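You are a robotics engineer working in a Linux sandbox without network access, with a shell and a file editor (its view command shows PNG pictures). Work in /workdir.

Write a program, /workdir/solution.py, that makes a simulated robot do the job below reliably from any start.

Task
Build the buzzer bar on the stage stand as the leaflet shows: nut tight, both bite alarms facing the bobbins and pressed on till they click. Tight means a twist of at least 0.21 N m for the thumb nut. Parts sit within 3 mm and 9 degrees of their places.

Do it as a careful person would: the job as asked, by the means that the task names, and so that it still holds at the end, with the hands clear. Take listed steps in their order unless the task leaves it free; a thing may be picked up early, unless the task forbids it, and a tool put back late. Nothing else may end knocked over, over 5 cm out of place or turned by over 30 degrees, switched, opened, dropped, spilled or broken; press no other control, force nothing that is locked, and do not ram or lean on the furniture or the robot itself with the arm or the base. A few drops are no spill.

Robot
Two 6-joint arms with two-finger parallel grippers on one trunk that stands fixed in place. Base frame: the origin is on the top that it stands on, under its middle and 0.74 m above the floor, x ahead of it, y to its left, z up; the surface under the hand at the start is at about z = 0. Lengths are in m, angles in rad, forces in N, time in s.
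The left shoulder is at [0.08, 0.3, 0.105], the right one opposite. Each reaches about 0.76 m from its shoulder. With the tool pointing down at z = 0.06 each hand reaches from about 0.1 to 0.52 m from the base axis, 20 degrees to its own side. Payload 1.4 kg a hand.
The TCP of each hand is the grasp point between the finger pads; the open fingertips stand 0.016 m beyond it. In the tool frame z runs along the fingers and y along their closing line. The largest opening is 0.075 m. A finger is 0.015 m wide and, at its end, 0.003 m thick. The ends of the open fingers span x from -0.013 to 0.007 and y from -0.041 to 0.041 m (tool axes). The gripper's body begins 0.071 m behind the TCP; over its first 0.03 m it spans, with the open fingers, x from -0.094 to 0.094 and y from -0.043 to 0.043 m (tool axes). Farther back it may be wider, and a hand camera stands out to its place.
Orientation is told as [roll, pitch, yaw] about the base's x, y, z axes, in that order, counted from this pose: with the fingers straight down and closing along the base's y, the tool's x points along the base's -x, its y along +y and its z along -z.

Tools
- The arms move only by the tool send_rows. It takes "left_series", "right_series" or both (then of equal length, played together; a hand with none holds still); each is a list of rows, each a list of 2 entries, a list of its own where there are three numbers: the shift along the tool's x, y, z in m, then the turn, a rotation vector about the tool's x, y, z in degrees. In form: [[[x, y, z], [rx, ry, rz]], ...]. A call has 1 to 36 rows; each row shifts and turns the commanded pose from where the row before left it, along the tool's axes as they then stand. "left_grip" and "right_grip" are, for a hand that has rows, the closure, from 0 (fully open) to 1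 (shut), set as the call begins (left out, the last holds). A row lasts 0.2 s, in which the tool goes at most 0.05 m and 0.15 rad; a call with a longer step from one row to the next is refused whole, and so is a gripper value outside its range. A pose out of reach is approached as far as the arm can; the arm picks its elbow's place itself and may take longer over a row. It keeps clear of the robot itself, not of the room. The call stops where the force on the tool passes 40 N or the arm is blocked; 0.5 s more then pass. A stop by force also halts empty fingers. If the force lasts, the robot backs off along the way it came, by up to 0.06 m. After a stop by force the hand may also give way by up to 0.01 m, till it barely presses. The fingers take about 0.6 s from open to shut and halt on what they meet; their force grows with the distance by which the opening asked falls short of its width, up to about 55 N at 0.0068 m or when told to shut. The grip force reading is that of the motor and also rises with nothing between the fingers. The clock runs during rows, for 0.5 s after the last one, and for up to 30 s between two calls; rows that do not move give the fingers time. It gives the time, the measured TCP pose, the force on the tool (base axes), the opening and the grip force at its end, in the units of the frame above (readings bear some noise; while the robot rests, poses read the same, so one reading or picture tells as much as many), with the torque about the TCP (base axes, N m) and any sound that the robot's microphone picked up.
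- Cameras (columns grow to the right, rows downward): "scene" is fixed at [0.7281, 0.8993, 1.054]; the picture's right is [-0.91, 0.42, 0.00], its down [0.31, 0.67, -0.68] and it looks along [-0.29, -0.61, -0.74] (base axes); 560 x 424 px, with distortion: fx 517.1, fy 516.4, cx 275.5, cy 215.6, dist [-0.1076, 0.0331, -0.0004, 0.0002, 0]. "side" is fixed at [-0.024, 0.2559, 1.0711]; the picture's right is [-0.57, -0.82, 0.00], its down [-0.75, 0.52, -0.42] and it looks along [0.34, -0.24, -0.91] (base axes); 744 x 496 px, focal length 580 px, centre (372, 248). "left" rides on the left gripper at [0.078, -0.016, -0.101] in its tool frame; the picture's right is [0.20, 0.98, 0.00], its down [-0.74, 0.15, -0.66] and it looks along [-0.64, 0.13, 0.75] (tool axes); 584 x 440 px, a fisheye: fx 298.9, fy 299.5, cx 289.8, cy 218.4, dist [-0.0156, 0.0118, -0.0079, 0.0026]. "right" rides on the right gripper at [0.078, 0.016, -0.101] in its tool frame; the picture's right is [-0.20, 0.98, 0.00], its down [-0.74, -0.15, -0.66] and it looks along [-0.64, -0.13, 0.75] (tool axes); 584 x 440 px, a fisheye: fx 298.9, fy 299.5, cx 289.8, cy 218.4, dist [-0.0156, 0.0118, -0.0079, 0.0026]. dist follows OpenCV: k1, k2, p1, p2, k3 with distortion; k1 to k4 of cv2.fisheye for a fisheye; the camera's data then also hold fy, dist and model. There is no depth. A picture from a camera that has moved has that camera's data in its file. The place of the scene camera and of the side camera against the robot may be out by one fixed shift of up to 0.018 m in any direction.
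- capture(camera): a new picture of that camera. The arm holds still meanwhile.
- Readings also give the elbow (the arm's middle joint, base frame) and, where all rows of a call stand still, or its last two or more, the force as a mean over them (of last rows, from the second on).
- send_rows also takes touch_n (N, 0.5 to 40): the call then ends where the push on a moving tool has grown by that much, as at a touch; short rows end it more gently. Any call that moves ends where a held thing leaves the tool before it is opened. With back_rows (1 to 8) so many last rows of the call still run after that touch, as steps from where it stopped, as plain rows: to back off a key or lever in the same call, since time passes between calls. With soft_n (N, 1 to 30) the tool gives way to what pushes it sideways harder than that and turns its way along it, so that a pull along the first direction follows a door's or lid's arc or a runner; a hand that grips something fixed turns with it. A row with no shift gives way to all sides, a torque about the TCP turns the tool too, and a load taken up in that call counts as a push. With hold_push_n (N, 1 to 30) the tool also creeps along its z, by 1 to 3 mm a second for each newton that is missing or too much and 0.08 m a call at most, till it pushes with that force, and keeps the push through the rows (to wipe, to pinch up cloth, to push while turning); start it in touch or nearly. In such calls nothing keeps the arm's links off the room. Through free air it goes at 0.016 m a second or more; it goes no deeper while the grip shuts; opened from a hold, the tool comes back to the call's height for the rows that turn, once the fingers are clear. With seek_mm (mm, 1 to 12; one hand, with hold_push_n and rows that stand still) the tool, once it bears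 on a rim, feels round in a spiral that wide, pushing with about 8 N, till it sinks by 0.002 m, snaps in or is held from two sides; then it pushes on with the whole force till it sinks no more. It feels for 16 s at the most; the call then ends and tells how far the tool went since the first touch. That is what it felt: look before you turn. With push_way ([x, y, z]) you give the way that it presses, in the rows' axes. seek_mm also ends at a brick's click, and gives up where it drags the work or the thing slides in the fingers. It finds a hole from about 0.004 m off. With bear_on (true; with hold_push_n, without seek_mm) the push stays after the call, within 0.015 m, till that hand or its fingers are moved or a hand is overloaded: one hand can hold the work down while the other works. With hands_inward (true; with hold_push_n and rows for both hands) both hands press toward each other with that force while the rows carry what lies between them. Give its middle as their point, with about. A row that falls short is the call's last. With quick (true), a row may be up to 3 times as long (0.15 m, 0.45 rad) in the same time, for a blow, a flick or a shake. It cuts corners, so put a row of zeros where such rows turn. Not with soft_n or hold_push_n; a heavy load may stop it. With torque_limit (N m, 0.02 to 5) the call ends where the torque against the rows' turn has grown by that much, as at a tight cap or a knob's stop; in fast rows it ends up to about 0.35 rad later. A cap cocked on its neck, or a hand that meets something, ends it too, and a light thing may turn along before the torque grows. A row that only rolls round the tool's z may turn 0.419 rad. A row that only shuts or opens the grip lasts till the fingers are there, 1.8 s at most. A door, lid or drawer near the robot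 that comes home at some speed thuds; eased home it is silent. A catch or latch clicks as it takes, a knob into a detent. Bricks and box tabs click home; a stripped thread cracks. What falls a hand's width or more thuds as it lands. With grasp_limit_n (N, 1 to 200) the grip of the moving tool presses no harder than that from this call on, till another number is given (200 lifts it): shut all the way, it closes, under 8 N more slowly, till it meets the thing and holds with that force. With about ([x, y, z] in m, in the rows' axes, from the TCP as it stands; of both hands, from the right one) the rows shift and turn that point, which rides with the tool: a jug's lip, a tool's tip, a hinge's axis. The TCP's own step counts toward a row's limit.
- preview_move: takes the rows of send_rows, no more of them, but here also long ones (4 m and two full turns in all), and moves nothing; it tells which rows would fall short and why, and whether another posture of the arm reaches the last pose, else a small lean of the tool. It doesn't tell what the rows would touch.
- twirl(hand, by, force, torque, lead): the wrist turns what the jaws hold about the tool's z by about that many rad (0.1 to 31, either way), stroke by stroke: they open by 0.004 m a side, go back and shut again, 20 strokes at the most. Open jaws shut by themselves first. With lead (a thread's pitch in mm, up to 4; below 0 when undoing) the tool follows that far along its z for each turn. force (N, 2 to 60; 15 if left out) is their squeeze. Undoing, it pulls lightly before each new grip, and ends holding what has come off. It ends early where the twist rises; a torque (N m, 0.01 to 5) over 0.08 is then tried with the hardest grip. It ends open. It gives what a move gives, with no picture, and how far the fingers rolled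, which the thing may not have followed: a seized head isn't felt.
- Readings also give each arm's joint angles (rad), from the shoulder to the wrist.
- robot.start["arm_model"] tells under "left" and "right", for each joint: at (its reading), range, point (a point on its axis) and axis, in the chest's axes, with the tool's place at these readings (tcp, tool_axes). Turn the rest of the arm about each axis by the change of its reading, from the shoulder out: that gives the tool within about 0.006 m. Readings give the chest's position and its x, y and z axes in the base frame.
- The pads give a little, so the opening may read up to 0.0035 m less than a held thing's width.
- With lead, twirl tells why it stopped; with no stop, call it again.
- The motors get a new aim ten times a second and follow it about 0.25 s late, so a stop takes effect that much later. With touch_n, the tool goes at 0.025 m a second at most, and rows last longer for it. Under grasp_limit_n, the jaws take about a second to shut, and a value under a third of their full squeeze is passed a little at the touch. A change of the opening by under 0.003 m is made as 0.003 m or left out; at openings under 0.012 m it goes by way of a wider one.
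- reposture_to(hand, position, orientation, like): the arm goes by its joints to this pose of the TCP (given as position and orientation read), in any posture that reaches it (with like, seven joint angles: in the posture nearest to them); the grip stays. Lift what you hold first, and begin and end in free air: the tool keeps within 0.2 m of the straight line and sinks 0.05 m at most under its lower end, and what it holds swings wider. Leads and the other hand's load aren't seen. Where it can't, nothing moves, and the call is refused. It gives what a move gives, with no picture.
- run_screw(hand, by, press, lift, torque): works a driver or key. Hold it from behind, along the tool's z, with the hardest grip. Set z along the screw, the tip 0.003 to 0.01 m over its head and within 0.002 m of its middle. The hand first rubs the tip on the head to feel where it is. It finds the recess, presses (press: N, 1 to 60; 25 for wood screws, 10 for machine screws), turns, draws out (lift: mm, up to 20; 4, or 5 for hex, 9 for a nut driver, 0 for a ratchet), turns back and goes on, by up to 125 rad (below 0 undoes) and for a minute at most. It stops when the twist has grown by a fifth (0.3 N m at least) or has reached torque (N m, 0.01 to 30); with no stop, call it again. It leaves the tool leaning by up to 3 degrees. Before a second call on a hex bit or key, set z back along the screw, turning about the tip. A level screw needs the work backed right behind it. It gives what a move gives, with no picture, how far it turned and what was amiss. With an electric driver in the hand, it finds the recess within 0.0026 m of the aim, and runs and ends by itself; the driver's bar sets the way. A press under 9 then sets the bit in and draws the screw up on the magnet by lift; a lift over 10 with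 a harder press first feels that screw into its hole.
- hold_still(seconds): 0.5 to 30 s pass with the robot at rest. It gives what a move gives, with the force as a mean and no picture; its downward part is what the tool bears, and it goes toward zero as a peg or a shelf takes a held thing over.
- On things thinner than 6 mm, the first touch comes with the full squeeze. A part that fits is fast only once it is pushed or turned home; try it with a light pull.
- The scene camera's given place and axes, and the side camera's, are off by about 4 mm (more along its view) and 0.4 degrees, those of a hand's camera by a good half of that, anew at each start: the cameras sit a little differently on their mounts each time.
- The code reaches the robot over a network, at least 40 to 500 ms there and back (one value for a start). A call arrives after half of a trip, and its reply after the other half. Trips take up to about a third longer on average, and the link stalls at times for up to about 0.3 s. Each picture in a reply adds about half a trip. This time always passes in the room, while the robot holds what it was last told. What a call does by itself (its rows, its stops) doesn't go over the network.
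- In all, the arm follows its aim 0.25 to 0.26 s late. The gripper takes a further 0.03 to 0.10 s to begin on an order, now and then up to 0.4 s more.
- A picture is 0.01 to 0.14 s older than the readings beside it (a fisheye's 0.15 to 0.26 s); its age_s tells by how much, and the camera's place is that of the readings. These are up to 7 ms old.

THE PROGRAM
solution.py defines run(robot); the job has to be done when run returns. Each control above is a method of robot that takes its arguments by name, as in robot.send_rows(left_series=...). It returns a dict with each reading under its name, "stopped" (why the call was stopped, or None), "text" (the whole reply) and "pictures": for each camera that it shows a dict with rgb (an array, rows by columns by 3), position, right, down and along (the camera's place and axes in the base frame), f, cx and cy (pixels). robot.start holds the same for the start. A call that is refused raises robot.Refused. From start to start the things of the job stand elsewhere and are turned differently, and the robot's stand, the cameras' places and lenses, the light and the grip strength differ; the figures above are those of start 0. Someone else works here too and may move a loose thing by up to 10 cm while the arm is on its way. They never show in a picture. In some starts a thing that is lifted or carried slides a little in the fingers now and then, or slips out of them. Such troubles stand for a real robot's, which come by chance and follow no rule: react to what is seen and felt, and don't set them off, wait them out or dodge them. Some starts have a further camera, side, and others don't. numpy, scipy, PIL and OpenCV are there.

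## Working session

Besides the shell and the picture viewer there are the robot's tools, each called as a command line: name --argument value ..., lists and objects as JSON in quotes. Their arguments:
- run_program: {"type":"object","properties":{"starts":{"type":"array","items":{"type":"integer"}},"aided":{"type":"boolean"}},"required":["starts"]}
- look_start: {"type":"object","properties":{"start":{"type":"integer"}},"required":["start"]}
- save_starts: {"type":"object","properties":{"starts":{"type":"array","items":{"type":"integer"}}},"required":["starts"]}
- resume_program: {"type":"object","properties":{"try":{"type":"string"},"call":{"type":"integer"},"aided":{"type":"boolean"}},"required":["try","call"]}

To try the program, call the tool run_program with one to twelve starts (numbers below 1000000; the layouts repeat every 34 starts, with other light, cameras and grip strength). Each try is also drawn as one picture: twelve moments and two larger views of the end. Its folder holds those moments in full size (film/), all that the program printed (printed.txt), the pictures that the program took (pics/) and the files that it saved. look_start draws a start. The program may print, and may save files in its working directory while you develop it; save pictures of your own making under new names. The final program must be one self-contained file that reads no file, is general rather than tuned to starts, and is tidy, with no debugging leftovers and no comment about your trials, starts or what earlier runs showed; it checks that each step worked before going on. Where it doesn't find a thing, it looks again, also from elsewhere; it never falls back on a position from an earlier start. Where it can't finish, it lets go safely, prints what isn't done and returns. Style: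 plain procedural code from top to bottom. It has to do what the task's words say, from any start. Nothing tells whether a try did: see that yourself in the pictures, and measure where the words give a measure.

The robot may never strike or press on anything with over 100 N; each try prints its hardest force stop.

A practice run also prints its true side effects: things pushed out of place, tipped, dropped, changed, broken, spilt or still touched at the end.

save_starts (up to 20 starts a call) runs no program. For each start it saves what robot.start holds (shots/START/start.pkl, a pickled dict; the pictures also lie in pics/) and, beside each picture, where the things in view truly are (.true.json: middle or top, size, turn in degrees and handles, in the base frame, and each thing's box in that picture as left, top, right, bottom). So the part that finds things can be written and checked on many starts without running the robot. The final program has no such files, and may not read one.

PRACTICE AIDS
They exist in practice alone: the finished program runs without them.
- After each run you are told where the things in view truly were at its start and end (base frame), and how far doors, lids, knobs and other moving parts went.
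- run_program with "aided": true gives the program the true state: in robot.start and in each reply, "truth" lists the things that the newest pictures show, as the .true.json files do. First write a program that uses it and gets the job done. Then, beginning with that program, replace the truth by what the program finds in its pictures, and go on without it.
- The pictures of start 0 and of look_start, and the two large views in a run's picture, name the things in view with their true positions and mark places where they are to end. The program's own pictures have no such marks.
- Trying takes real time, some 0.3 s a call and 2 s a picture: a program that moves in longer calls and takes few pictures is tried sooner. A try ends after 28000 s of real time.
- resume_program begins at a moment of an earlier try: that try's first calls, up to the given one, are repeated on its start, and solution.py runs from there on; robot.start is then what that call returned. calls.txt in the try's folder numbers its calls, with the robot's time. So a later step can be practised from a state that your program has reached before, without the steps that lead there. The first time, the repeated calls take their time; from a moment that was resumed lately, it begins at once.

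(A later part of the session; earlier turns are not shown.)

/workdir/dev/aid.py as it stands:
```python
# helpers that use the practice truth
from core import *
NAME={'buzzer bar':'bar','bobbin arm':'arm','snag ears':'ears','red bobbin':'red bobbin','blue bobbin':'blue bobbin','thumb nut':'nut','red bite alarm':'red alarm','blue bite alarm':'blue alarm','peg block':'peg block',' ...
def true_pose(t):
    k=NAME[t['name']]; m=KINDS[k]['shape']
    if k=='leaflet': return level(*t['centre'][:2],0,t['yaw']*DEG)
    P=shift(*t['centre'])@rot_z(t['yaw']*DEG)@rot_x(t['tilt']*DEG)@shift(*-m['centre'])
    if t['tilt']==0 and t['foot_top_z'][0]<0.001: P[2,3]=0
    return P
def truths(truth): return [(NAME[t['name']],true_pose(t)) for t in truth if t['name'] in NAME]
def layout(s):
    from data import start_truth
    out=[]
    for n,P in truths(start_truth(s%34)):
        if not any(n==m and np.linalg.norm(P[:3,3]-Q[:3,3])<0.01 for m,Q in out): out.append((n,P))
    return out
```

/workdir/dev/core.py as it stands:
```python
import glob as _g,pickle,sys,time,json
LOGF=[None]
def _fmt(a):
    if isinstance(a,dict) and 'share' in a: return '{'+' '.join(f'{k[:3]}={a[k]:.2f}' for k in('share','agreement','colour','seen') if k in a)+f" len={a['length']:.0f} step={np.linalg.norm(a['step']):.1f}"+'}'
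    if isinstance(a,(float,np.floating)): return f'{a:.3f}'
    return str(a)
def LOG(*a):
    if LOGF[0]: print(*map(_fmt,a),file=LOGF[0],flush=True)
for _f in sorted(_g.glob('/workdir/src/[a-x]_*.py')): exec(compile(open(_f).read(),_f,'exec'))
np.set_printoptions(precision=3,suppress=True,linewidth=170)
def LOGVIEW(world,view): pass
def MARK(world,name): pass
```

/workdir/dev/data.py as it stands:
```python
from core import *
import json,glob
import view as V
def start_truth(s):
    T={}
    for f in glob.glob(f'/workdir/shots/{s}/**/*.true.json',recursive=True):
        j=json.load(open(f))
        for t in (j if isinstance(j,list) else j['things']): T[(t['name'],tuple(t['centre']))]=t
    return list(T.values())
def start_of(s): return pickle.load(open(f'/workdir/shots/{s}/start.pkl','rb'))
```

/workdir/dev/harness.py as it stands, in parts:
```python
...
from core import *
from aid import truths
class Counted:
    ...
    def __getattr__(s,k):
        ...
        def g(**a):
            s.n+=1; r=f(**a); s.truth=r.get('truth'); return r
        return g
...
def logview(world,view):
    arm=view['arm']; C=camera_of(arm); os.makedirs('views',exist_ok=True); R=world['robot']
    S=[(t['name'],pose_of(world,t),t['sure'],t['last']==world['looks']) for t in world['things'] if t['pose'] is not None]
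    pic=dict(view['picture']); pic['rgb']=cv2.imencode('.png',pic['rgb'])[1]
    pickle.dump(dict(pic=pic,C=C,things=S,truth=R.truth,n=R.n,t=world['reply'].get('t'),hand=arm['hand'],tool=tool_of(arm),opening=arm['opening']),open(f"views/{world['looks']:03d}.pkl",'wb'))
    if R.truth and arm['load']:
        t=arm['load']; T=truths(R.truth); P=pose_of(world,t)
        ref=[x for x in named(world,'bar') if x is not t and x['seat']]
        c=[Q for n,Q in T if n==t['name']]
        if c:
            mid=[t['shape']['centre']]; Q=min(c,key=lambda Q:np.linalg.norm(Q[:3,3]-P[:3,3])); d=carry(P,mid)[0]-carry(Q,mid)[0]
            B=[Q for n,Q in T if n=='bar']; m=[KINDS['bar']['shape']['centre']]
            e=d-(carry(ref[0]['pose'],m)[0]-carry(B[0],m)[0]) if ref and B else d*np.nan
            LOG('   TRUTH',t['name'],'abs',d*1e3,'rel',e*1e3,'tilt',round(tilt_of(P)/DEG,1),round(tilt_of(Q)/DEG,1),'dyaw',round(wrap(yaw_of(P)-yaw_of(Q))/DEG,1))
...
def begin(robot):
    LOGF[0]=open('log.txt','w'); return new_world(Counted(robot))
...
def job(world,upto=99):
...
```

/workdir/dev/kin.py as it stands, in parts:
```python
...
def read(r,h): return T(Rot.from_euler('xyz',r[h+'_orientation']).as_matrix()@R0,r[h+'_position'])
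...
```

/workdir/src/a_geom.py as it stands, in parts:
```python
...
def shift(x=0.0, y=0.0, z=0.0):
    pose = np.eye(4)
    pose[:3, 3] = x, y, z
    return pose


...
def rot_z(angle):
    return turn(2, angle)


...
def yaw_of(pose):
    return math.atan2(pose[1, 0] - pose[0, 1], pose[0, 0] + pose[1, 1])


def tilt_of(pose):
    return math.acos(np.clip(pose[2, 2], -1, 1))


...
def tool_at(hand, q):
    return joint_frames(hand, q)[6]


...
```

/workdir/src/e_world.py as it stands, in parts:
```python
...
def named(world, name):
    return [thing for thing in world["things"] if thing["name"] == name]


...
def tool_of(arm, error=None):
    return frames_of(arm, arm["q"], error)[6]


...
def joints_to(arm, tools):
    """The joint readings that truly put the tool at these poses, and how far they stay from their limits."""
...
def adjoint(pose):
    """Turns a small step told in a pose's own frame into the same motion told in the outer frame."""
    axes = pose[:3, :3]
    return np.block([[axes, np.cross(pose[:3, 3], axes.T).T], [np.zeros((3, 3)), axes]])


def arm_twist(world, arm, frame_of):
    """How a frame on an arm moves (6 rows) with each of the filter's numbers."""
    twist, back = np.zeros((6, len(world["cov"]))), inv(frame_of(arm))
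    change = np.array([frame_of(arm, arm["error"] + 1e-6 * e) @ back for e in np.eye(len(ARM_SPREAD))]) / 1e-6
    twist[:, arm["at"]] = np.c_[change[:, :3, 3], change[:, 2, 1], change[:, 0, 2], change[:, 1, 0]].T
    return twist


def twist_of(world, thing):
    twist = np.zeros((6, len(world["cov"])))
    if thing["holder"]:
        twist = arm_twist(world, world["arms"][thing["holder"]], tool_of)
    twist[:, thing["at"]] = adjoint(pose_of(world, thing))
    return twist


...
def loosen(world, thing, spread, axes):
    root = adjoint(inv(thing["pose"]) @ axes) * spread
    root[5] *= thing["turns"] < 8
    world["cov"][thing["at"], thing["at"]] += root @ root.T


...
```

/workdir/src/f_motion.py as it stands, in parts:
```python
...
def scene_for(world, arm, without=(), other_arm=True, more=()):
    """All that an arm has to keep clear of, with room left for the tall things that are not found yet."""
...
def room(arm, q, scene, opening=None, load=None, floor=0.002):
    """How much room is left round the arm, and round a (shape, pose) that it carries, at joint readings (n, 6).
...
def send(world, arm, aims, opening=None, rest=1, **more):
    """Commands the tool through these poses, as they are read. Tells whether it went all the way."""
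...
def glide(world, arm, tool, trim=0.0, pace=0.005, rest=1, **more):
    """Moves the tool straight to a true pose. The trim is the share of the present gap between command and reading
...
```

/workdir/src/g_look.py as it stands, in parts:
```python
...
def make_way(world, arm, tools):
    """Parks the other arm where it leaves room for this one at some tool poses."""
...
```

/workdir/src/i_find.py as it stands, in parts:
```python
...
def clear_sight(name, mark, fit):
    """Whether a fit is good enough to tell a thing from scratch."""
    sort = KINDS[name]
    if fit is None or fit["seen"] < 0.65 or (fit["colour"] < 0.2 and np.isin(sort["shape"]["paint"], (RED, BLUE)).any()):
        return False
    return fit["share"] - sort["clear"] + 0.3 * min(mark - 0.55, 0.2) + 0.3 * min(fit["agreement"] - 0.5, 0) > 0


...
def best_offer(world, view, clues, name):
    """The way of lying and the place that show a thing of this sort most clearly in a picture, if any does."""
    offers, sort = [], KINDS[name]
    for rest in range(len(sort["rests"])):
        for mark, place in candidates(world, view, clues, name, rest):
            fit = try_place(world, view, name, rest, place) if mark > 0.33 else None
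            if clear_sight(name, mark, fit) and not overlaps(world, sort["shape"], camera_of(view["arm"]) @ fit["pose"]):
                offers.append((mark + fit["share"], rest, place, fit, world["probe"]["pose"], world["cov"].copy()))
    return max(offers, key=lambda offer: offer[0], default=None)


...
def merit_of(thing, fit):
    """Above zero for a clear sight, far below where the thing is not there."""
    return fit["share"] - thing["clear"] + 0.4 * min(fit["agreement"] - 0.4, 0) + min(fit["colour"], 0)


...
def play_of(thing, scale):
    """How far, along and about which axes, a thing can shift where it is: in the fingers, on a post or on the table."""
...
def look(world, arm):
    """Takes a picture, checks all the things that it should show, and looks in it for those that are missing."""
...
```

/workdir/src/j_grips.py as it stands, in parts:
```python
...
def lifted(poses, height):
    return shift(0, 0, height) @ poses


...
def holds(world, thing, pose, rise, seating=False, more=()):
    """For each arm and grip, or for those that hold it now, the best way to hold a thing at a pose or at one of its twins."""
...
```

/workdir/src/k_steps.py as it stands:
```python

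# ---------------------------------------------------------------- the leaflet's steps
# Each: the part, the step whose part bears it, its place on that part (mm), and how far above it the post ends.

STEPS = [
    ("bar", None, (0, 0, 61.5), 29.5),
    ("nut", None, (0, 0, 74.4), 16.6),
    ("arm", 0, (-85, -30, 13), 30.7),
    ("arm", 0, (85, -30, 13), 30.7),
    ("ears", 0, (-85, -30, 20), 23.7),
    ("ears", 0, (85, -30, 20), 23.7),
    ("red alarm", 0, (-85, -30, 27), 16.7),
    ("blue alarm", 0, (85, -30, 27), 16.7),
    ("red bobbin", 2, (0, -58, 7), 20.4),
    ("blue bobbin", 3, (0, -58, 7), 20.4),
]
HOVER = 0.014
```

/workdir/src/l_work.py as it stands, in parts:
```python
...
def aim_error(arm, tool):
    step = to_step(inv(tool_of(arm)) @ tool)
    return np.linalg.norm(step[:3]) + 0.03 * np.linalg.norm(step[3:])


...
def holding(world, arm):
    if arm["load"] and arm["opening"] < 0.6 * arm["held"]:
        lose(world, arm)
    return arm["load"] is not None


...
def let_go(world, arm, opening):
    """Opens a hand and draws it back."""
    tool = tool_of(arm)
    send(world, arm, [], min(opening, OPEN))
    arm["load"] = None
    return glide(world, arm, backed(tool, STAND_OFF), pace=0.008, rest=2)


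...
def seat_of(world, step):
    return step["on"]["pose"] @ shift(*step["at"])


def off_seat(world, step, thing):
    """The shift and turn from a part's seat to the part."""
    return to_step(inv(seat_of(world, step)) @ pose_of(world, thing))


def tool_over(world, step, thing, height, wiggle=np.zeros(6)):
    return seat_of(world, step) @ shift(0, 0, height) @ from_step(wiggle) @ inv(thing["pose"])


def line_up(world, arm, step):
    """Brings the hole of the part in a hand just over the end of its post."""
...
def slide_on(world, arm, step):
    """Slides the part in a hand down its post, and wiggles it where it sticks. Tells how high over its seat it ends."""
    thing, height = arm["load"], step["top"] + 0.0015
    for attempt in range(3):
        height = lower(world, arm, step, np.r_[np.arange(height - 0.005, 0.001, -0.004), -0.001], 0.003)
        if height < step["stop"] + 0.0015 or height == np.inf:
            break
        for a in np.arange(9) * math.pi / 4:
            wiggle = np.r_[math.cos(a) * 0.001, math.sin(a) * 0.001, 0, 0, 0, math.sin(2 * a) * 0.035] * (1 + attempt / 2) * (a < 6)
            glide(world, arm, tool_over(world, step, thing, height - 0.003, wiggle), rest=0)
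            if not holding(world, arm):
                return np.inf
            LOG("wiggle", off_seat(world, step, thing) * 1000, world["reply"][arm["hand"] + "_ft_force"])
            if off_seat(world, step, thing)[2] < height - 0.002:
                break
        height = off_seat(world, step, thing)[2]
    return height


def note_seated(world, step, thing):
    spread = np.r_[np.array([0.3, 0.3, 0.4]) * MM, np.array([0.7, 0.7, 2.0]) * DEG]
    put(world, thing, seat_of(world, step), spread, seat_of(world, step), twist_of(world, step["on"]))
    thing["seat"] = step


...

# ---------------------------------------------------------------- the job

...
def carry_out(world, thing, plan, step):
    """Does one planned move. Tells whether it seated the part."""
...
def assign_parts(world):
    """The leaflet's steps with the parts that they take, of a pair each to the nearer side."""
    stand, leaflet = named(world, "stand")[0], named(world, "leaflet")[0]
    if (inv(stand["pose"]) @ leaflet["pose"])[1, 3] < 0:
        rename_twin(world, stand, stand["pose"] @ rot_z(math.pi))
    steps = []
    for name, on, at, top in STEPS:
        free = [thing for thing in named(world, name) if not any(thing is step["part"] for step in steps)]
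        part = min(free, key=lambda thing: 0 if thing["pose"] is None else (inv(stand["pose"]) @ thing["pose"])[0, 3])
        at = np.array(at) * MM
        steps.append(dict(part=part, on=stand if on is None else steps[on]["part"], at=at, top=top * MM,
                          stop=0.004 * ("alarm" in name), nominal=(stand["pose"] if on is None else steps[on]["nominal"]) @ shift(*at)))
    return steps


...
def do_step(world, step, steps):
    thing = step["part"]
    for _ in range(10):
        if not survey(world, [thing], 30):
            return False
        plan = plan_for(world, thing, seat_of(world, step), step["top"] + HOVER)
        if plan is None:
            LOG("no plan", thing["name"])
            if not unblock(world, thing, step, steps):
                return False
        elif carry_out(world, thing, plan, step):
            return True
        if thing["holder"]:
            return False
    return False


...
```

View /workdir/pics/a.png

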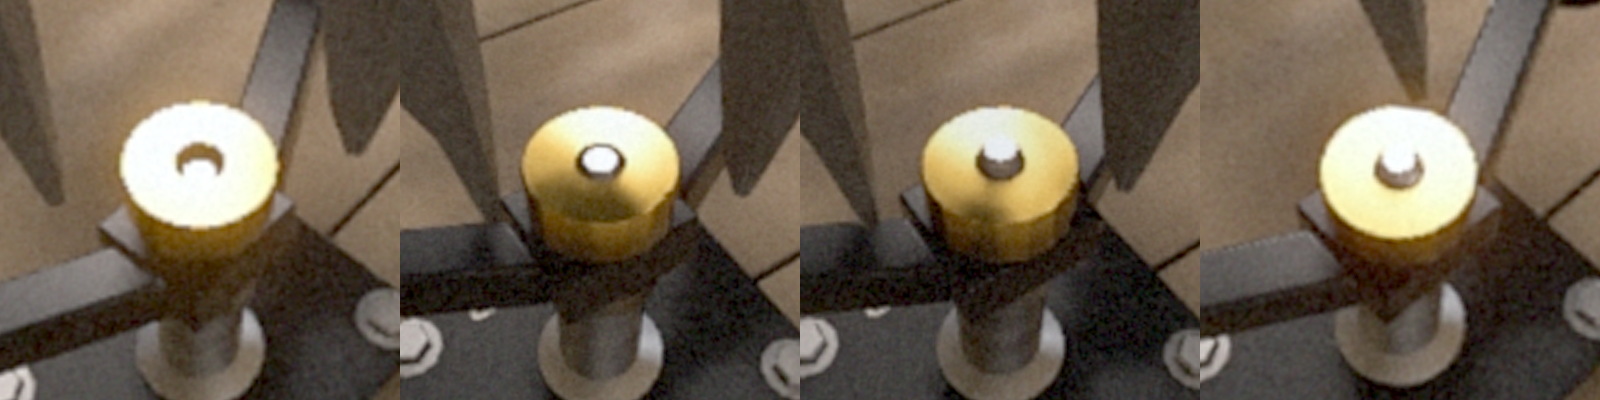

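```bash
cd /workdir; sed -n '/MARK lined 44/,/MARK step 1/p' runs/009_start0/log.txt | grep -v '^   seen' | cut -c1-150 | head -24; grep -B14 'MARK lined 44' runs/009_start0/log.txt | grep 'TRUTH\|lined'; grep TRUTH runs/009_start0/log.txt | head -6;  python3 - <<'E'
import sys; sys.path.insert(0,'/workdir/dev')
from data import *
seen=set()
for t in start_truth(0):
    if t['name'] not in seen: print({k:v for k,v in t.items() if k not in('box','centre')}); seen.add(t['name'])
E
```

```text
MARK lined 44 92.400
lower 26.000 [-0.898 -0.693 26.123 -1.397 -2.733 -1.717] [4.9, 3.9, 1.6] None
lower 22.000 [-0.383 -0.938 21.817 -3.301 -3.458 -1.195] [3.5, 4.8, 0.4] None
lower 18.000 [-0.598 -0.535 18.312 -1.28  -2.366 -1.709] [4.2, 3.4, 0.0] None
lower 14.000 [-0.26  -0.467 14.407 -1.314 -4.232 -1.714] [7.3, 7.3, 2.1] None
lower 10.000 [ 0.267 -0.52   9.606 -3.256 -5.045 -1.195] [2.7, 2.6, 0.1] None
lower 6.000 [-0.019 -0.883  5.396 -5.143 -4.901 -0.676] [4.7, 4.1, -0.3] None
lower 2.000 [ 0.255 -0.865  2.501 -1.175 -2.951 -1.704] [4.4, 3.4, 3.8] None
lower -1.000 [ 0.119 -1.05   2.2   -1.078 -0.905 -1.695] [4.5, 4.9, 5.0] None
wiggle [ 0.697 -0.511  2.111  0.877  0.084 -2.211] [2.1, 3.6, 5.0]
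wiggle [ 0.72  -0.365  2.005 -2.652 -1.099 31.615] [-5.4, -4.1, 0.6]
wiggle [ 0.591 -0.159  2.004 -1.189  0.161  6.326] [-8.0, -4.5, 0.5]
wiggle [ -0.187  -1.116   2.179  -4.518  -1.353 -23.682] [-4.1, -3.3, -0.4]
wiggle [ 0.213 -0.67   2.286 -4.819 -1.507 -7.659] [4.4, 4.3, 6.3]
wiggle [ 0.122 -1.201  2.284 -0.586 -2.004 27.082] [3.1, 3.5, 3.4]
wiggle [-0.018 -1.109  2.186  0.822  0.174  5.8  ] [5.7, 4.0, 6.0]
wiggle [  0.39   -0.552   2.502  -1.29    5.599 -24.427] [1.8, 2.7, 0.8]
wiggle [ 0.146 -0.736  1.991 -2.8    2.425 -3.153] [-8.3, -5.9, -1.7]
lower -1.000 [ 0.144 -0.64   2.291 -2.802  2.428 -3.153] [-4.0, -2.9, 0.4] None
wiggle [ 0.71  -0.426  2.104 -1.819  4.393 -1.402] [1.6, 3.2, 5.1]
wiggle [ 0.728 -0.431  2.104 -5.658  3.984 44.449] [-5.4, -4.4, -0.9]
wiggle [ 0.347 -0.352  1.892 -7.849  2.494  8.176] [-3.5, -1.9, 3.0]
wiggle [  0.499  -0.532   1.882  -7.332  -1.034 -27.901] [-4.5, -4.7, 0.4]
wiggle [ 0.04  -0.759  2.286 -4.664  2.555 -5.631] [4.9, 3.8, 5.4]
   TRUTH bar abs [ 1.49  -5.992  0.65 ] rel [nan nan nan] tilt 0.500 1.000 dyaw 0.500
lined [-0.762 -0.798 32.972 -1.487  1.111 -1.932]
   TRUTH bar abs [ 1.803 -6.172  1.352] rel [nan nan nan] tilt 0.200 2.000 dyaw 0.200
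lined [-1.195 -0.905 31.14  -0.537 -2.181 -0.983]
lined [-0.331 -0.185 31.347 -0.478 -1.004 -1.973]
MARK lined 44 92.400
   TRUTH bar abs [ 2.789 -2.308  0.856] rel [nan nan nan] tilt 0.400 0.000 dyaw 0.000
   TRUTH bar abs [ 1.428 -6.066  0.517] rel [nan nan nan] tilt 0.500 1.000 dyaw -0.300
   TRUTH bar abs [ 1.49  -5.992  0.65 ] rel [nan nan nan] tilt 0.500 1.000 dyaw 0.500
   TRUTH bar abs [ 1.803 -6.172  1.352] rel [nan nan nan] tilt 0.200 2.000 dyaw 0.200
   TRUTH nut abs [ 0.5   -5.317 -0.258] rel [-2.548 -0.359  0.723] tilt 0.200 0.000 dyaw 134.100
   TRUTH nut abs [ 4.221 -4.971 -0.758] rel [ 0.536 -0.113  0.058] tilt 0.500 0.000 dyaw 28.500
{'name': 'buzzer bar', 'size': [0.2, 0.059, 0.044], 'yaw': 3.0, 'tilt': 0, 'foot_top_z': [0.0, 0.044]}
{'name': 'bobbin arm', 'size': [0.026, 0.081, 0.028], 'yaw': 7.0, 'tilt': 0, 'foot_top_z': [0.0, 0.028]}
{'name': 'snag ears', 'size': [0.048, 0.043, 0.12], 'yaw': 47.0, 'tilt': 0, 'foot_top_z': [0.0, 0.12]}
{'name': 'red bobbin', 'size': [0.02, 0.02, 0.027], 'yaw': -162.0, 'tilt': 0, 'foot_top_z': [0.0, 0.027]}
{'name': 'blue bobbin', 'size': [0.02, 0.02, 0.027], 'yaw': 64.0, 'tilt': 0, 'foot_top_z': [0.0, 0.027]}
{'name': 'thumb nut', 'size': [0.03, 0.03, 0.012], 'yaw': -91.0, 'tilt': 0, 'foot_top_z': [0.0, 0.012]}
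{'name': 'red bite alarm', 'size': [0.042, 0.033, 0.087], 'yaw': -63.0, 'tilt': 81, 'foot_top_z': [-0.007, 0.04]}
{'name': 'blue bite alarm', 'size': [0.042, 0.033, 0.087], 'yaw': -9.0, 'tilt': 81, 'foot_top_z': [-0.007, 0.04]}
{'name': 'peg block', 'size': [0.07, 0.07, 0.023], 'yaw': -90.0, 'tilt': 0, 'foot_top_z': [0.0, 0.023]}
{'name': 'leaflet', 'size': [0.42, 0.193, 0.265], 'yaw': -88.0, 'tilt': 0, 'foot_top_z': [0.0, 0.265]}
```

```bash
cd /workdir; python3 - <<'E'
s=open('src/l_work.py').read()
a=s.index('def note_seated'); b=s.index('# ---------------------------------------------------------------- the job')
new='''def note_seated(world, step, thing, height=0.0):
    spread = np.r_[np.array([0.3, 0.3, 0.7]) * MM, np.array([4.0 if thing["name"] == "bar" else 1.5, 1.5, 2.0]) * DEG]
    pose = seat_of(world, step) @ shift(0, 0, height)
    put(world, thing, pose, spread, pose, twist_of(world, step["on"]))
    thing["seat"] = step


def fit_on(world, arm, step):
    """Puts the part in a hand on its post and lets go. Tells whether it got there; if not, the hand may still hold it."""
    thing = arm["load"]
    hold = holds(world, thing, seat_of(world, step), step["top"] + HOVER)[0]
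    LOG("FIT", thing["name"], hold["cost"])
    if hold["cost"] == np.inf:
        return False
    twin = inv(hold["pose"]) @ seat_of(world, step)
    follows = adjoint(inv(tool_of(arm))) @ (twist_of(world, thing) - arm_twist(world, arm, tool_of))
    put(world, thing, thing["pose"] @ twin, np.zeros(6), np.eye(4), follows, arm["hand"])
    for part in world["things"]:
        if part["seat"]:
            loosen(world, part, *play_of(part, 0.5))
    if not go(world, arm, joints_to(arm, tool_over(world, step, thing, step["top"] + HOVER))[0]):
        return False
    for attempt in range(3):
        if not line_up(world, arm, step):
            return False
        MARK(world, "lined")
        height = slide_on(world, arm, step)
        if height < step["stop"] + 0.003 and ("alarm" not in thing["name"] or press_home(world, arm, step)):
            note_seated(world, step, thing, step["stop"] * (thing["name"] == "nut"))
            let_go(world, arm, hold["opening"])
            look(world, arm)
            LOG("SEATED", thing["name"], off_seat(world, step, thing) * 1000)
            return True
        if not holding(world, arm):
            return False
        glide(world, arm, tool_over(world, step, thing, step["top"] + HOVER), rest=2)
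    return False


def press_home(world, arm, step):
    thing = arm["load"]
    send(world, arm, [], 0.0, grasp_limit_n=200)
    for depth in np.arange(0.002, 0.016, 0.0025):
        glide(world, arm, tool_over(world, step, thing, -depth), rest=2)
        LOG("press", depth, off_seat(world, step, thing) * 1000, world["reply"][arm["hand"] + "_ft_force"])
        if "click" in world["reply"]["text"]:
            break
    glide(world, arm, tool_over(world, step, thing, 0))
    return True


# ---------------------------------------------------------------- tightening the nut

NUT_OPENING = 0.046
FIRM = 0.4


def nut_stroke(world, step):
    """The arm, and its tool poses told from the nut's seat, for the longest clockwise stroke with little lean."""
    offers, yaws = [], np.arange(44, -44, -1) * 0.14
    for arm in world["arms"].values():
        scene = scene_for(world, arm, [step["part"]], other_arm=False)
        for grip in GRIPS["nut"]:
            tools = seat_of(world, step) @ shift(0, 0, 0.003) @ rot_z(yaws) @ grip["pose"]
            q, margin = joints_to(arm, tools)
            free = np.flatnonzero((margin > 0.1) & (room(arm, q, scene, NUT_OPENING) > 0.001))
            for run in np.split(free, np.flatnonzero(np.diff(free) > 1) + 1):
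                run = run[np.cumsum(joints_to(arm, lifted(tools[run], 0.025))[1] > 0.05) > 0][:23]
                offers.append((len(run) - 40 * grip["effort"], arm, inv(seat_of(world, step)) @ tools[run]))
    return max(offers, key=lambda offer: offer[0])[1:]


def sweep(world, arm, tools, **more):
    return send(world, arm, tool_at(arm["hand"], joints_to(arm, tools)[0]), **more)


def wring(world, arm, step, start):
    """Turns the nut on by small steps till it resists firmly. Tells the greatest twist that was read."""
    most = 0.0
    for angle in np.arange(1, 21) * 0.03:
        sweep(world, arm, (seat_of(world, step) @ rot_z(-angle) @ start)[None], rest=3)
        lever = tool_of(arm)[:3, 3] - seat_of(world, step)[:3, 3]
        twist = world["reply"][arm["hand"] + "_ft_torque"][2] + np.cross(lever, world["reply"][arm["hand"] + "_ft_force"])[2]
        most = max(most, twist)
        LOG("wring", angle, yaw_of(tool_of(arm) @ inv(seat_of(world, step) @ start)), twist, arm["opening"], world["reply"][arm["hand"] + "_finger_force"])
    return most


def tighten(world, step):
    """Turns the nut down stroke by stroke. Tells whether it ends on the bar with a firm twist."""
    nut, (arm, tools) = step["part"], nut_stroke(world, step)
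    LOG("STROKE", arm["hand"], len(tools), tilt_of(tools[0] @ DOWN) / DEG)
    make_way(world, arm, seat_of(world, step) @ tools[::5])
    if not go(world, arm, joints_to(arm, lifted(seat_of(world, step) @ tools[0], 0.025))[0], NUT_OPENING):
        return False
    look(world, arm)
    glide(world, arm, seat_of(world, step) @ tools[0])
    snug = tight = False
    for stroke in range(40):
        send(world, arm, [], 0.0, grasp_limit_n=200)
        if snug:
            MARK(world, "snug")
            snug = tight = wring(world, arm, step, tools[0]) > FIRM
        else:
            snug = not sweep(world, arm, seat_of(world, step) @ tools[1:], torque_limit=0.25)
        here = np.argmin([aim_error(arm, tool) for tool in seat_of(world, step) @ tools])
        LOG("turned", stroke, here, world["reply"][arm["hand"] + "_ft_force"], world["reply"][arm["hand"] + "_ft_torque"])
        send(world, arm, [arm["aim"]] * 3 + list(tool_at(arm["hand"], joints_to(arm, seat_of(world, step) @ tools[here::-1])[0])), NUT_OPENING)
        loosen(world, nut, np.array([0, 0, 0.0007, 0, 0, 0]), nut["pose"])
        nut["pose"] = nut["pose"] @ shift(0, 0, -0.00125 * 0.14 * here / (2 * math.pi))
        if snug or stroke % 5 == 4:
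            loosen(world, named(world, "bar")[0], *play_of(named(world, "bar")[0], 5))
            look(world, arm)
            LOG("NUT", off_seat(world, step, nut) * 1000)
        if tight:
            break
    glide(world, arm, lifted(seat_of(world, step) @ tools[0], 0.025))
    return tight and off_seat(world, step, nut)[2] < 0.002


'''
s=s[:a]+new+s[b:]
s=s.replace('''stop=0.004 * ("alarm" in name), nominal''','''stop=stop * MM, nominal''').replace("for name, on, at, top in STEPS:","for name, on, at, top, stop in STEPS:")
s=s.replace('''if height < step["stop"] + 0.0015 or height == np.inf:''','''if height < step["stop"] + 0.0025 or height == np.inf:''')
s=s.replace('''np.r_[np.arange(height - 0.005, 0.001, -0.004), -0.001], 0.003)''','''np.r_[np.arange(height - 0.005, step["stop"], -0.004), step["stop"] - 0.002], 0.003)''')
s=s.replace('''        elif carry_out(world, thing, plan, step):
            return True
''','''        elif carry_out(world, thing, plan, step):
            return thing["name"] != "nut" or tighten(world, step)
''')
open('src/l_work.py','w').write(s)
open('src/k_steps.py','w').write('''

# ---------------------------------------------------------------- the leaflet's steps
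# Each: the part, the step whose part bears it, its place on that part, how far above that the post ends,
# and how far above it the part stops till it is turned or pressed home (mm).

STEPS = [
    ("bar", None, (0, 0, 62), 29, 0),
    ("nut", None, (0, 0, 76), 15, 8),
    ("arm", 0, (-85, -30, 13.5), 30.2, 0),
    ("arm", 0, (85, -30, 13.5), 30.2, 0),
    ("ears", 0, (-85, -30, 20.5), 23.2, 0),
    ("ears", 0, (85, -30, 20.5), 23.2, 0),
    ("red alarm", 0, (-85, -30, 27.5), 16.2, 4),
    ("blue alarm", 0, (85, -30, 27.5), 16.2, 4),
    ("red bobbin", 2, (0, -58, 7), 20.4, 0),
    ("blue bobbin", 3, (0, -58, 7), 20.4, 0),
]
HOVER = 0.014
''')
s=open('src/i_find.py').read()
s=s.replace('''    if fit is None or fit["seen"] < 0.65 or (fit["colour"] < 0.2 and np.isin(sort["shape"]["paint"], (RED, BLUE)).any()):
        return False
''','''    if fit is None or fit["seen"] < 0.65 or fit["length"] < 45:
        return False
    if fit["colour"] < 0.2 and np.isin(sort["shape"]["paint"], (RED, BLUE)).any():
        return False
''')
s=s.replace('''offers.append((mark + fit["share"], rest,''','''offers.append((mark + fit["share"] - 0.06 * (rest >= sort["steady"]), rest,''')
s=s.replace('''    return fit["share"] - thing["clear"] + 0.4 * min(fit["agreement"] - 0.4, 0) + min(fit["colour"], 0)''','''    close = np.clip(0.25 - np.linalg.norm(fit["pose"][:3, 3]), 0, 0.08)
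    return fit["share"] - thing["clear"] + close + 0.4 * min(fit["agreement"] - 0.4, 0) + min(fit["colour"], 0)''')
open('src/i_find.py','w').write(s)
s=open('dev/harness.py').read()
s=s.replace('''s.truth=r.get('truth'); return r''','''s.truth=r.get('truth') or s.truth
            new={k:v for k,v in r.items() if not k.startswith(('left','right','chest')) and k not in('t','text','stopped','pictures','truth')}
            if new: LOG('EXTRA',s.n,new)
            return r''')
s=s.replace('''    if R.truth and arm['load']:''','''    if R.truth:
        for t in world['things']:
            if t['seat'] and t['last']==world['looks'] and t is [x['part'] for x in world['steps'] if x['part']['seat']][-1]:
                c=[x for x in R.truth if NAME.get(x['name'])==t['name']]
                if c:
                    x=min(c,key=lambda x:np.linalg.norm(x['centre']-t['pose'][:3,3])); LOG('   ON',t['name'],x['centre'],x['yaw'],x['tilt'],x['foot_top_z'],'est z',t['pose'][2,3]*1000)
    if R.truth and arm['load']:''').replace('from aid import truths','from aid import truths,NAME')
open('dev/harness.py','w').write(s)
E
cat > solution.py <<'E'
import sys; sys.path.insert(0,'/workdir/dev')
from harness import *
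def run(robot):
    job(begin(robot))
E
python3 -c "
import sys; sys.path.insert(0,'dev'); import harness"
```

```text
(no output)
```

run_program --starts '[0,1,2,18]' --aided true

```text
start 0: the program ran to its end; ended at 757 s after 432 calls; force stops 0; side effects: none; picture: runs/014_start0/film.png
truly, at the start (base frame, m): buzzer bar middle [0.167, 0.053, 0.022], turned 3.0 degrees; bobbin arm middle [0.501, 0.375, 0.014], turned 7.0 degrees; snag ears middle [0.338, 0.198, 0.06], turned 47.0 degrees; red bobbin middle [0.495, 0.116, 0.014], turned -162.0 degrees; bobbin arm middle [0.193, -0.104, 0.014], turned -167.0 degrees; snag ears middle [0.269, -0.192, 0.06], turned 121.0 degrees; blue bobbin middle [0.435, 0.01, 0.014], turned 64.0 degrees; thumb nut middle [0.36, -0.207, 0.006], turned -91.0 degrees; red bite alarm middle [0.204, 0.213, 0.016], turned -63.0 degrees; blue bite alarm middle [0.447, -0.116, 0.016], turned -9.0 degrees; peg block middle [0.39, -0.29, 0.012], turned -90.0 degrees; peg block middle [0.39, 0.29, 0.012], turned -90.0 degrees; leaflet middle [0.695, -0.126, 0.133], turned -88.0 degrees
truly, at the end (base frame, m): buzzer bar middle [0.355, 0.0, 0.084], turned -90.0 degrees; bobbin arm middle [0.313, 0.085, 0.089], turned -90.0 degrees; snag ears middle [0.338, 0.198, 0.06], turned 47.0 degrees; red bobbin middle [0.495, 0.116, 0.014], turned -162.0 degrees; bobbin arm middle [0.193, -0.104, 0.014], turned -167.0 degrees; snag ears middle [0.269, -0.192, 0.06], turned 121.0 degrees; blue bobbin middle [0.435, 0.01, 0.014], turned 64.0 degrees; thumb nut middle [0.37, 0.0, 0.082], turned -98.0 degrees; red bite alarm middle [0.204, 0.213, 0.016], turned -63.0 degrees; blue bite alarm middle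 [0.447, -0.116, 0.016], turned -9.0 degrees; peg block middle [0.39, -0.29, 0.012], turned -90.0 degrees; peg block middle [0.39, 0.29, 0.012], turned -90.0 degrees
failed 3

start 1: the program ran to its end; ended at 1246 s after 846 calls; force stops 0; side effects: none; picture: runs/014_start1/film.png
truly, at the start (base frame, m): buzzer bar middle [0.254, 0.027, 0.022], turned -50.0 degrees; bobbin arm middle [0.104, 0.12, 0.014], turned -116.0 degrees; snag ears middle [0.526, 0.221, 0.06], turned -100.0 degrees; red bobbin middle [0.302, 0.367, 0.014], turned 26.0 degrees; bobbin arm middle [0.433, -0.064, 0.014], turned -50.0 degrees; snag ears middle [0.498, -0.208, 0.06], turned -90.0 degrees; blue bobbin middle [0.202, -0.141, 0.014], turned -6.0 degrees; thumb nut middle [0.504, 0.015, 0.006], turned -162.0 degrees; red bite alarm middle [0.395, 0.075, 0.017], turned 23.0 degrees; blue bite alarm middle [0.22, -0.197, 0.016], turned 24.0 degrees; peg block middle [0.39, -0.29, 0.012], turned -90.0 degrees; peg block middle [0.39, 0.29, 0.012], turned -90.0 degrees; leaflet middle [0.661, -0.079, 0.133], turned -86.0 degrees
truly, at the end (base frame, m): buzzer bar middle [0.355, 0.0, 0.084], turned -91.0 degrees; bobbin arm middle [0.314, 0.086, 0.09], turned -92.0 degrees; snag ears middle [0.349, 0.086, 0.145], turned -91.0 degrees; red bobbin middle [0.284, 0.087, 0.096], turned -66.0 degrees; bobbin arm middle [0.311, -0.083, 0.09], turned -92.0 degrees; snag ears middle [0.346, -0.084, 0.145], turned -92.0 degrees; blue bobbin middle [0.281, -0.083, 0.096], turned -106.0 degrees; thumb nut middle [0.37, 0.0, 0.082], turned -177.0 degrees; red bite alarm middle [0.339, 0.086, 0.136], turned -92.0 degrees; blue bite alarm middle [0.336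, -0.084, 0.136], turned -92.0 degrees; peg block middle [0.39, -0.29, 0.012], turned -90.0 degrees; peg block middle [0.39, 0.29, 0.012], turned -90.0 degrees; leaflet middle [0.661, -0.079, 0.133], turned -86.0 degrees

start 2: the program crashed; ended at 104 s after 46 calls; force stops 0; side effects: none; picture: runs/014_start2/film.png
truly, at the start (base frame, m): buzzer bar middle [0.232, 0.079, 0.022], turned -79.0 degrees; bobbin arm middle [0.604, 0.492, 0.014], turned 4.0 degrees; snag ears middle [0.446, 0.186, 0.06], turned 152.0 degrees; red bobbin middle [0.186, 0.344, 0.014], turned -126.0 degrees; bobbin arm middle [0.516, 0.104, 0.014], turned -16.0 degrees; snag ears middle [0.123, 0.202, 0.06], turned 143.0 degrees; blue bobbin middle [0.083, 0.049, 0.014], turned -87.0 degrees; thumb nut middle [0.263, -0.109, 0.006], turned 25.0 degrees; red bite alarm middle [0.317, 0.329, 0.016], turned 55.0 degrees; blue bite alarm middle [0.225, -0.117, 0.016], turned 35.0 degrees; peg block middle [0.552, 0.354, 0.012], turned -135.0 degrees; peg block middle [0.141, -0.057, 0.012], turned -135.0 degrees; leaflet middle [0.553, -0.088, 0.133], turned -138.0 degrees
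truly, at the end (base frame, m): buzzer bar middle [0.232, 0.079, 0.022], turned -79.0 degrees; bobbin arm middle [0.604, 0.492, 0.014], turned 4.0 degrees; snag ears middle [0.446, 0.186, 0.06], turned 152.0 degrees; red bobbin middle [0.186, 0.344, 0.014], turned -126.0 degrees; bobbin arm middle [0.516, 0.104, 0.014], turned -16.0 degrees; snag ears middle [0.123, 0.202, 0.06], turned 143.0 degrees; blue bobbin middle [0.083, 0.049, 0.014], turned -87.0 degrees; thumb nut middle [0.263, -0.109, 0.006], turned 25.0 degrees; red bite alarm middle [0.317, 0.329, 0.016], turned 55.0 degrees; blue bite alarm middle [0.225, -0.117, 0.016], turned 35.0 degrees; peg block middle [0.141, -0.057, 0.012], turned -135.0 degrees
Traceback (most recent call last):
  File "solution.py", line 4, in run
    job(begin(robot))
    ~~~^^^^^^^^^^^^^^
  File "/workdir/dev/harness.py", line 54, in job
    clear_site(world,world['steps']); world['cleared']=True
    ~~~~~~~~~~^^^^^^^^^^^^^^^^^^^^^^
  File "/workdir/src/l_work.py", line 397, in clear_site
    if (in_way or later > min(now + 0.7, 3)) and not move_aside(world, thing, steps):
                                                     ~~~~~~~~~~^^^^^^^^^^^^^^^^^^^^^
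  File "/workdir/src/l_work.py", line 351, in move_aside
    plan = plan_for(world, thing, step["nominal"], step["top"] + HOVER, aside=True)
  File "/workdir/src/j_grips.py", line 144, in plan_for
    there = np.vstack([np.hstack([strains(arm, thing, GRIPS[thing["name"]], poses, LIFT).min(1) for arm in world["arms"].values()])
            ~~~~~~~~~^^^^^^^^^^^^^^^^^^^^^^^^^^^^^^^^^^^^^^^^^^^^^^^^^^^^^^^^^^^^^^^^^^^^^^^^^^^^^^^^^^^^^^^^^^^^^^^^^^^^^^^^^^^^^^
ValueError: need at least one array to concatenate

start 18: the program ran to its end; ended at 260 s after 127 calls; force stops 0; side effects: none; picture: runs/014_start18/film.png
truly, at the start (base frame, m): buzzer bar middle [0.328, 0.115, 0.022], turned 67.0 degrees; bobbin arm middle [0.483, 0.037, 0.014], turned 76.0 degrees; snag ears middle [0.47, 0.215, 0.06], turned 78.0 degrees; red bobbin middle [0.447, -0.044, 0.014], turned -106.0 degrees; bobbin arm middle [0.413, -0.169, 0.014], turned 19.0 degrees; snag ears middle [0.478, -0.259, 0.06], turned -152.0 degrees; blue bobbin middle [0.338, -0.147, 0.014], turned -104.0 degrees; thumb nut middle [0.388, -0.07, 0.006], turned -141.0 degrees; red bite alarm middle [0.182, 0.036, 0.016], turned -42.0 degrees; blue bite alarm middle [0.521, -0.07, 0.016], turned -35.0 degrees; peg block middle [0.39, 0.29, 0.012], turned -90.0 degrees; peg block middle [0.39, -0.29, 0.012], turned -90.0 degrees; leaflet middle [0.722, -0.088, 0.133], turned -90.0 degrees
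truly, at the end (base frame, m): buzzer bar middle [0.353, 0.0, 0.084], turned -90.0 degrees; bobbin arm middle [0.483, 0.037, 0.014], turned 76.0 degrees; snag ears middle [0.47, 0.215, 0.06], turned 78.0 degrees; red bobbin middle [0.447, -0.044, 0.014], turned -106.0 degrees; bobbin arm middle [0.413, -0.169, 0.014], turned 19.0 degrees; snag ears middle [0.478, -0.259, 0.06], turned -152.0 degrees; blue bobbin middle [0.338, -0.147, 0.014], turned -104.0 degrees; thumb nut middle [0.155, -0.061, 0.006], turned -136.0 degrees; red bite alarm middle [0.182, 0.036, 0.016], turned -42.0 degrees; blue bite alarm middle [0.521, -0.07, 0.016], turned -35.0 degrees; peg block middle [0.39, -0.29, 0.012], turned -90.0 degrees; peg block middle [0.39, 0.29, 0.012], turned -90.0 degrees
failed 1
```

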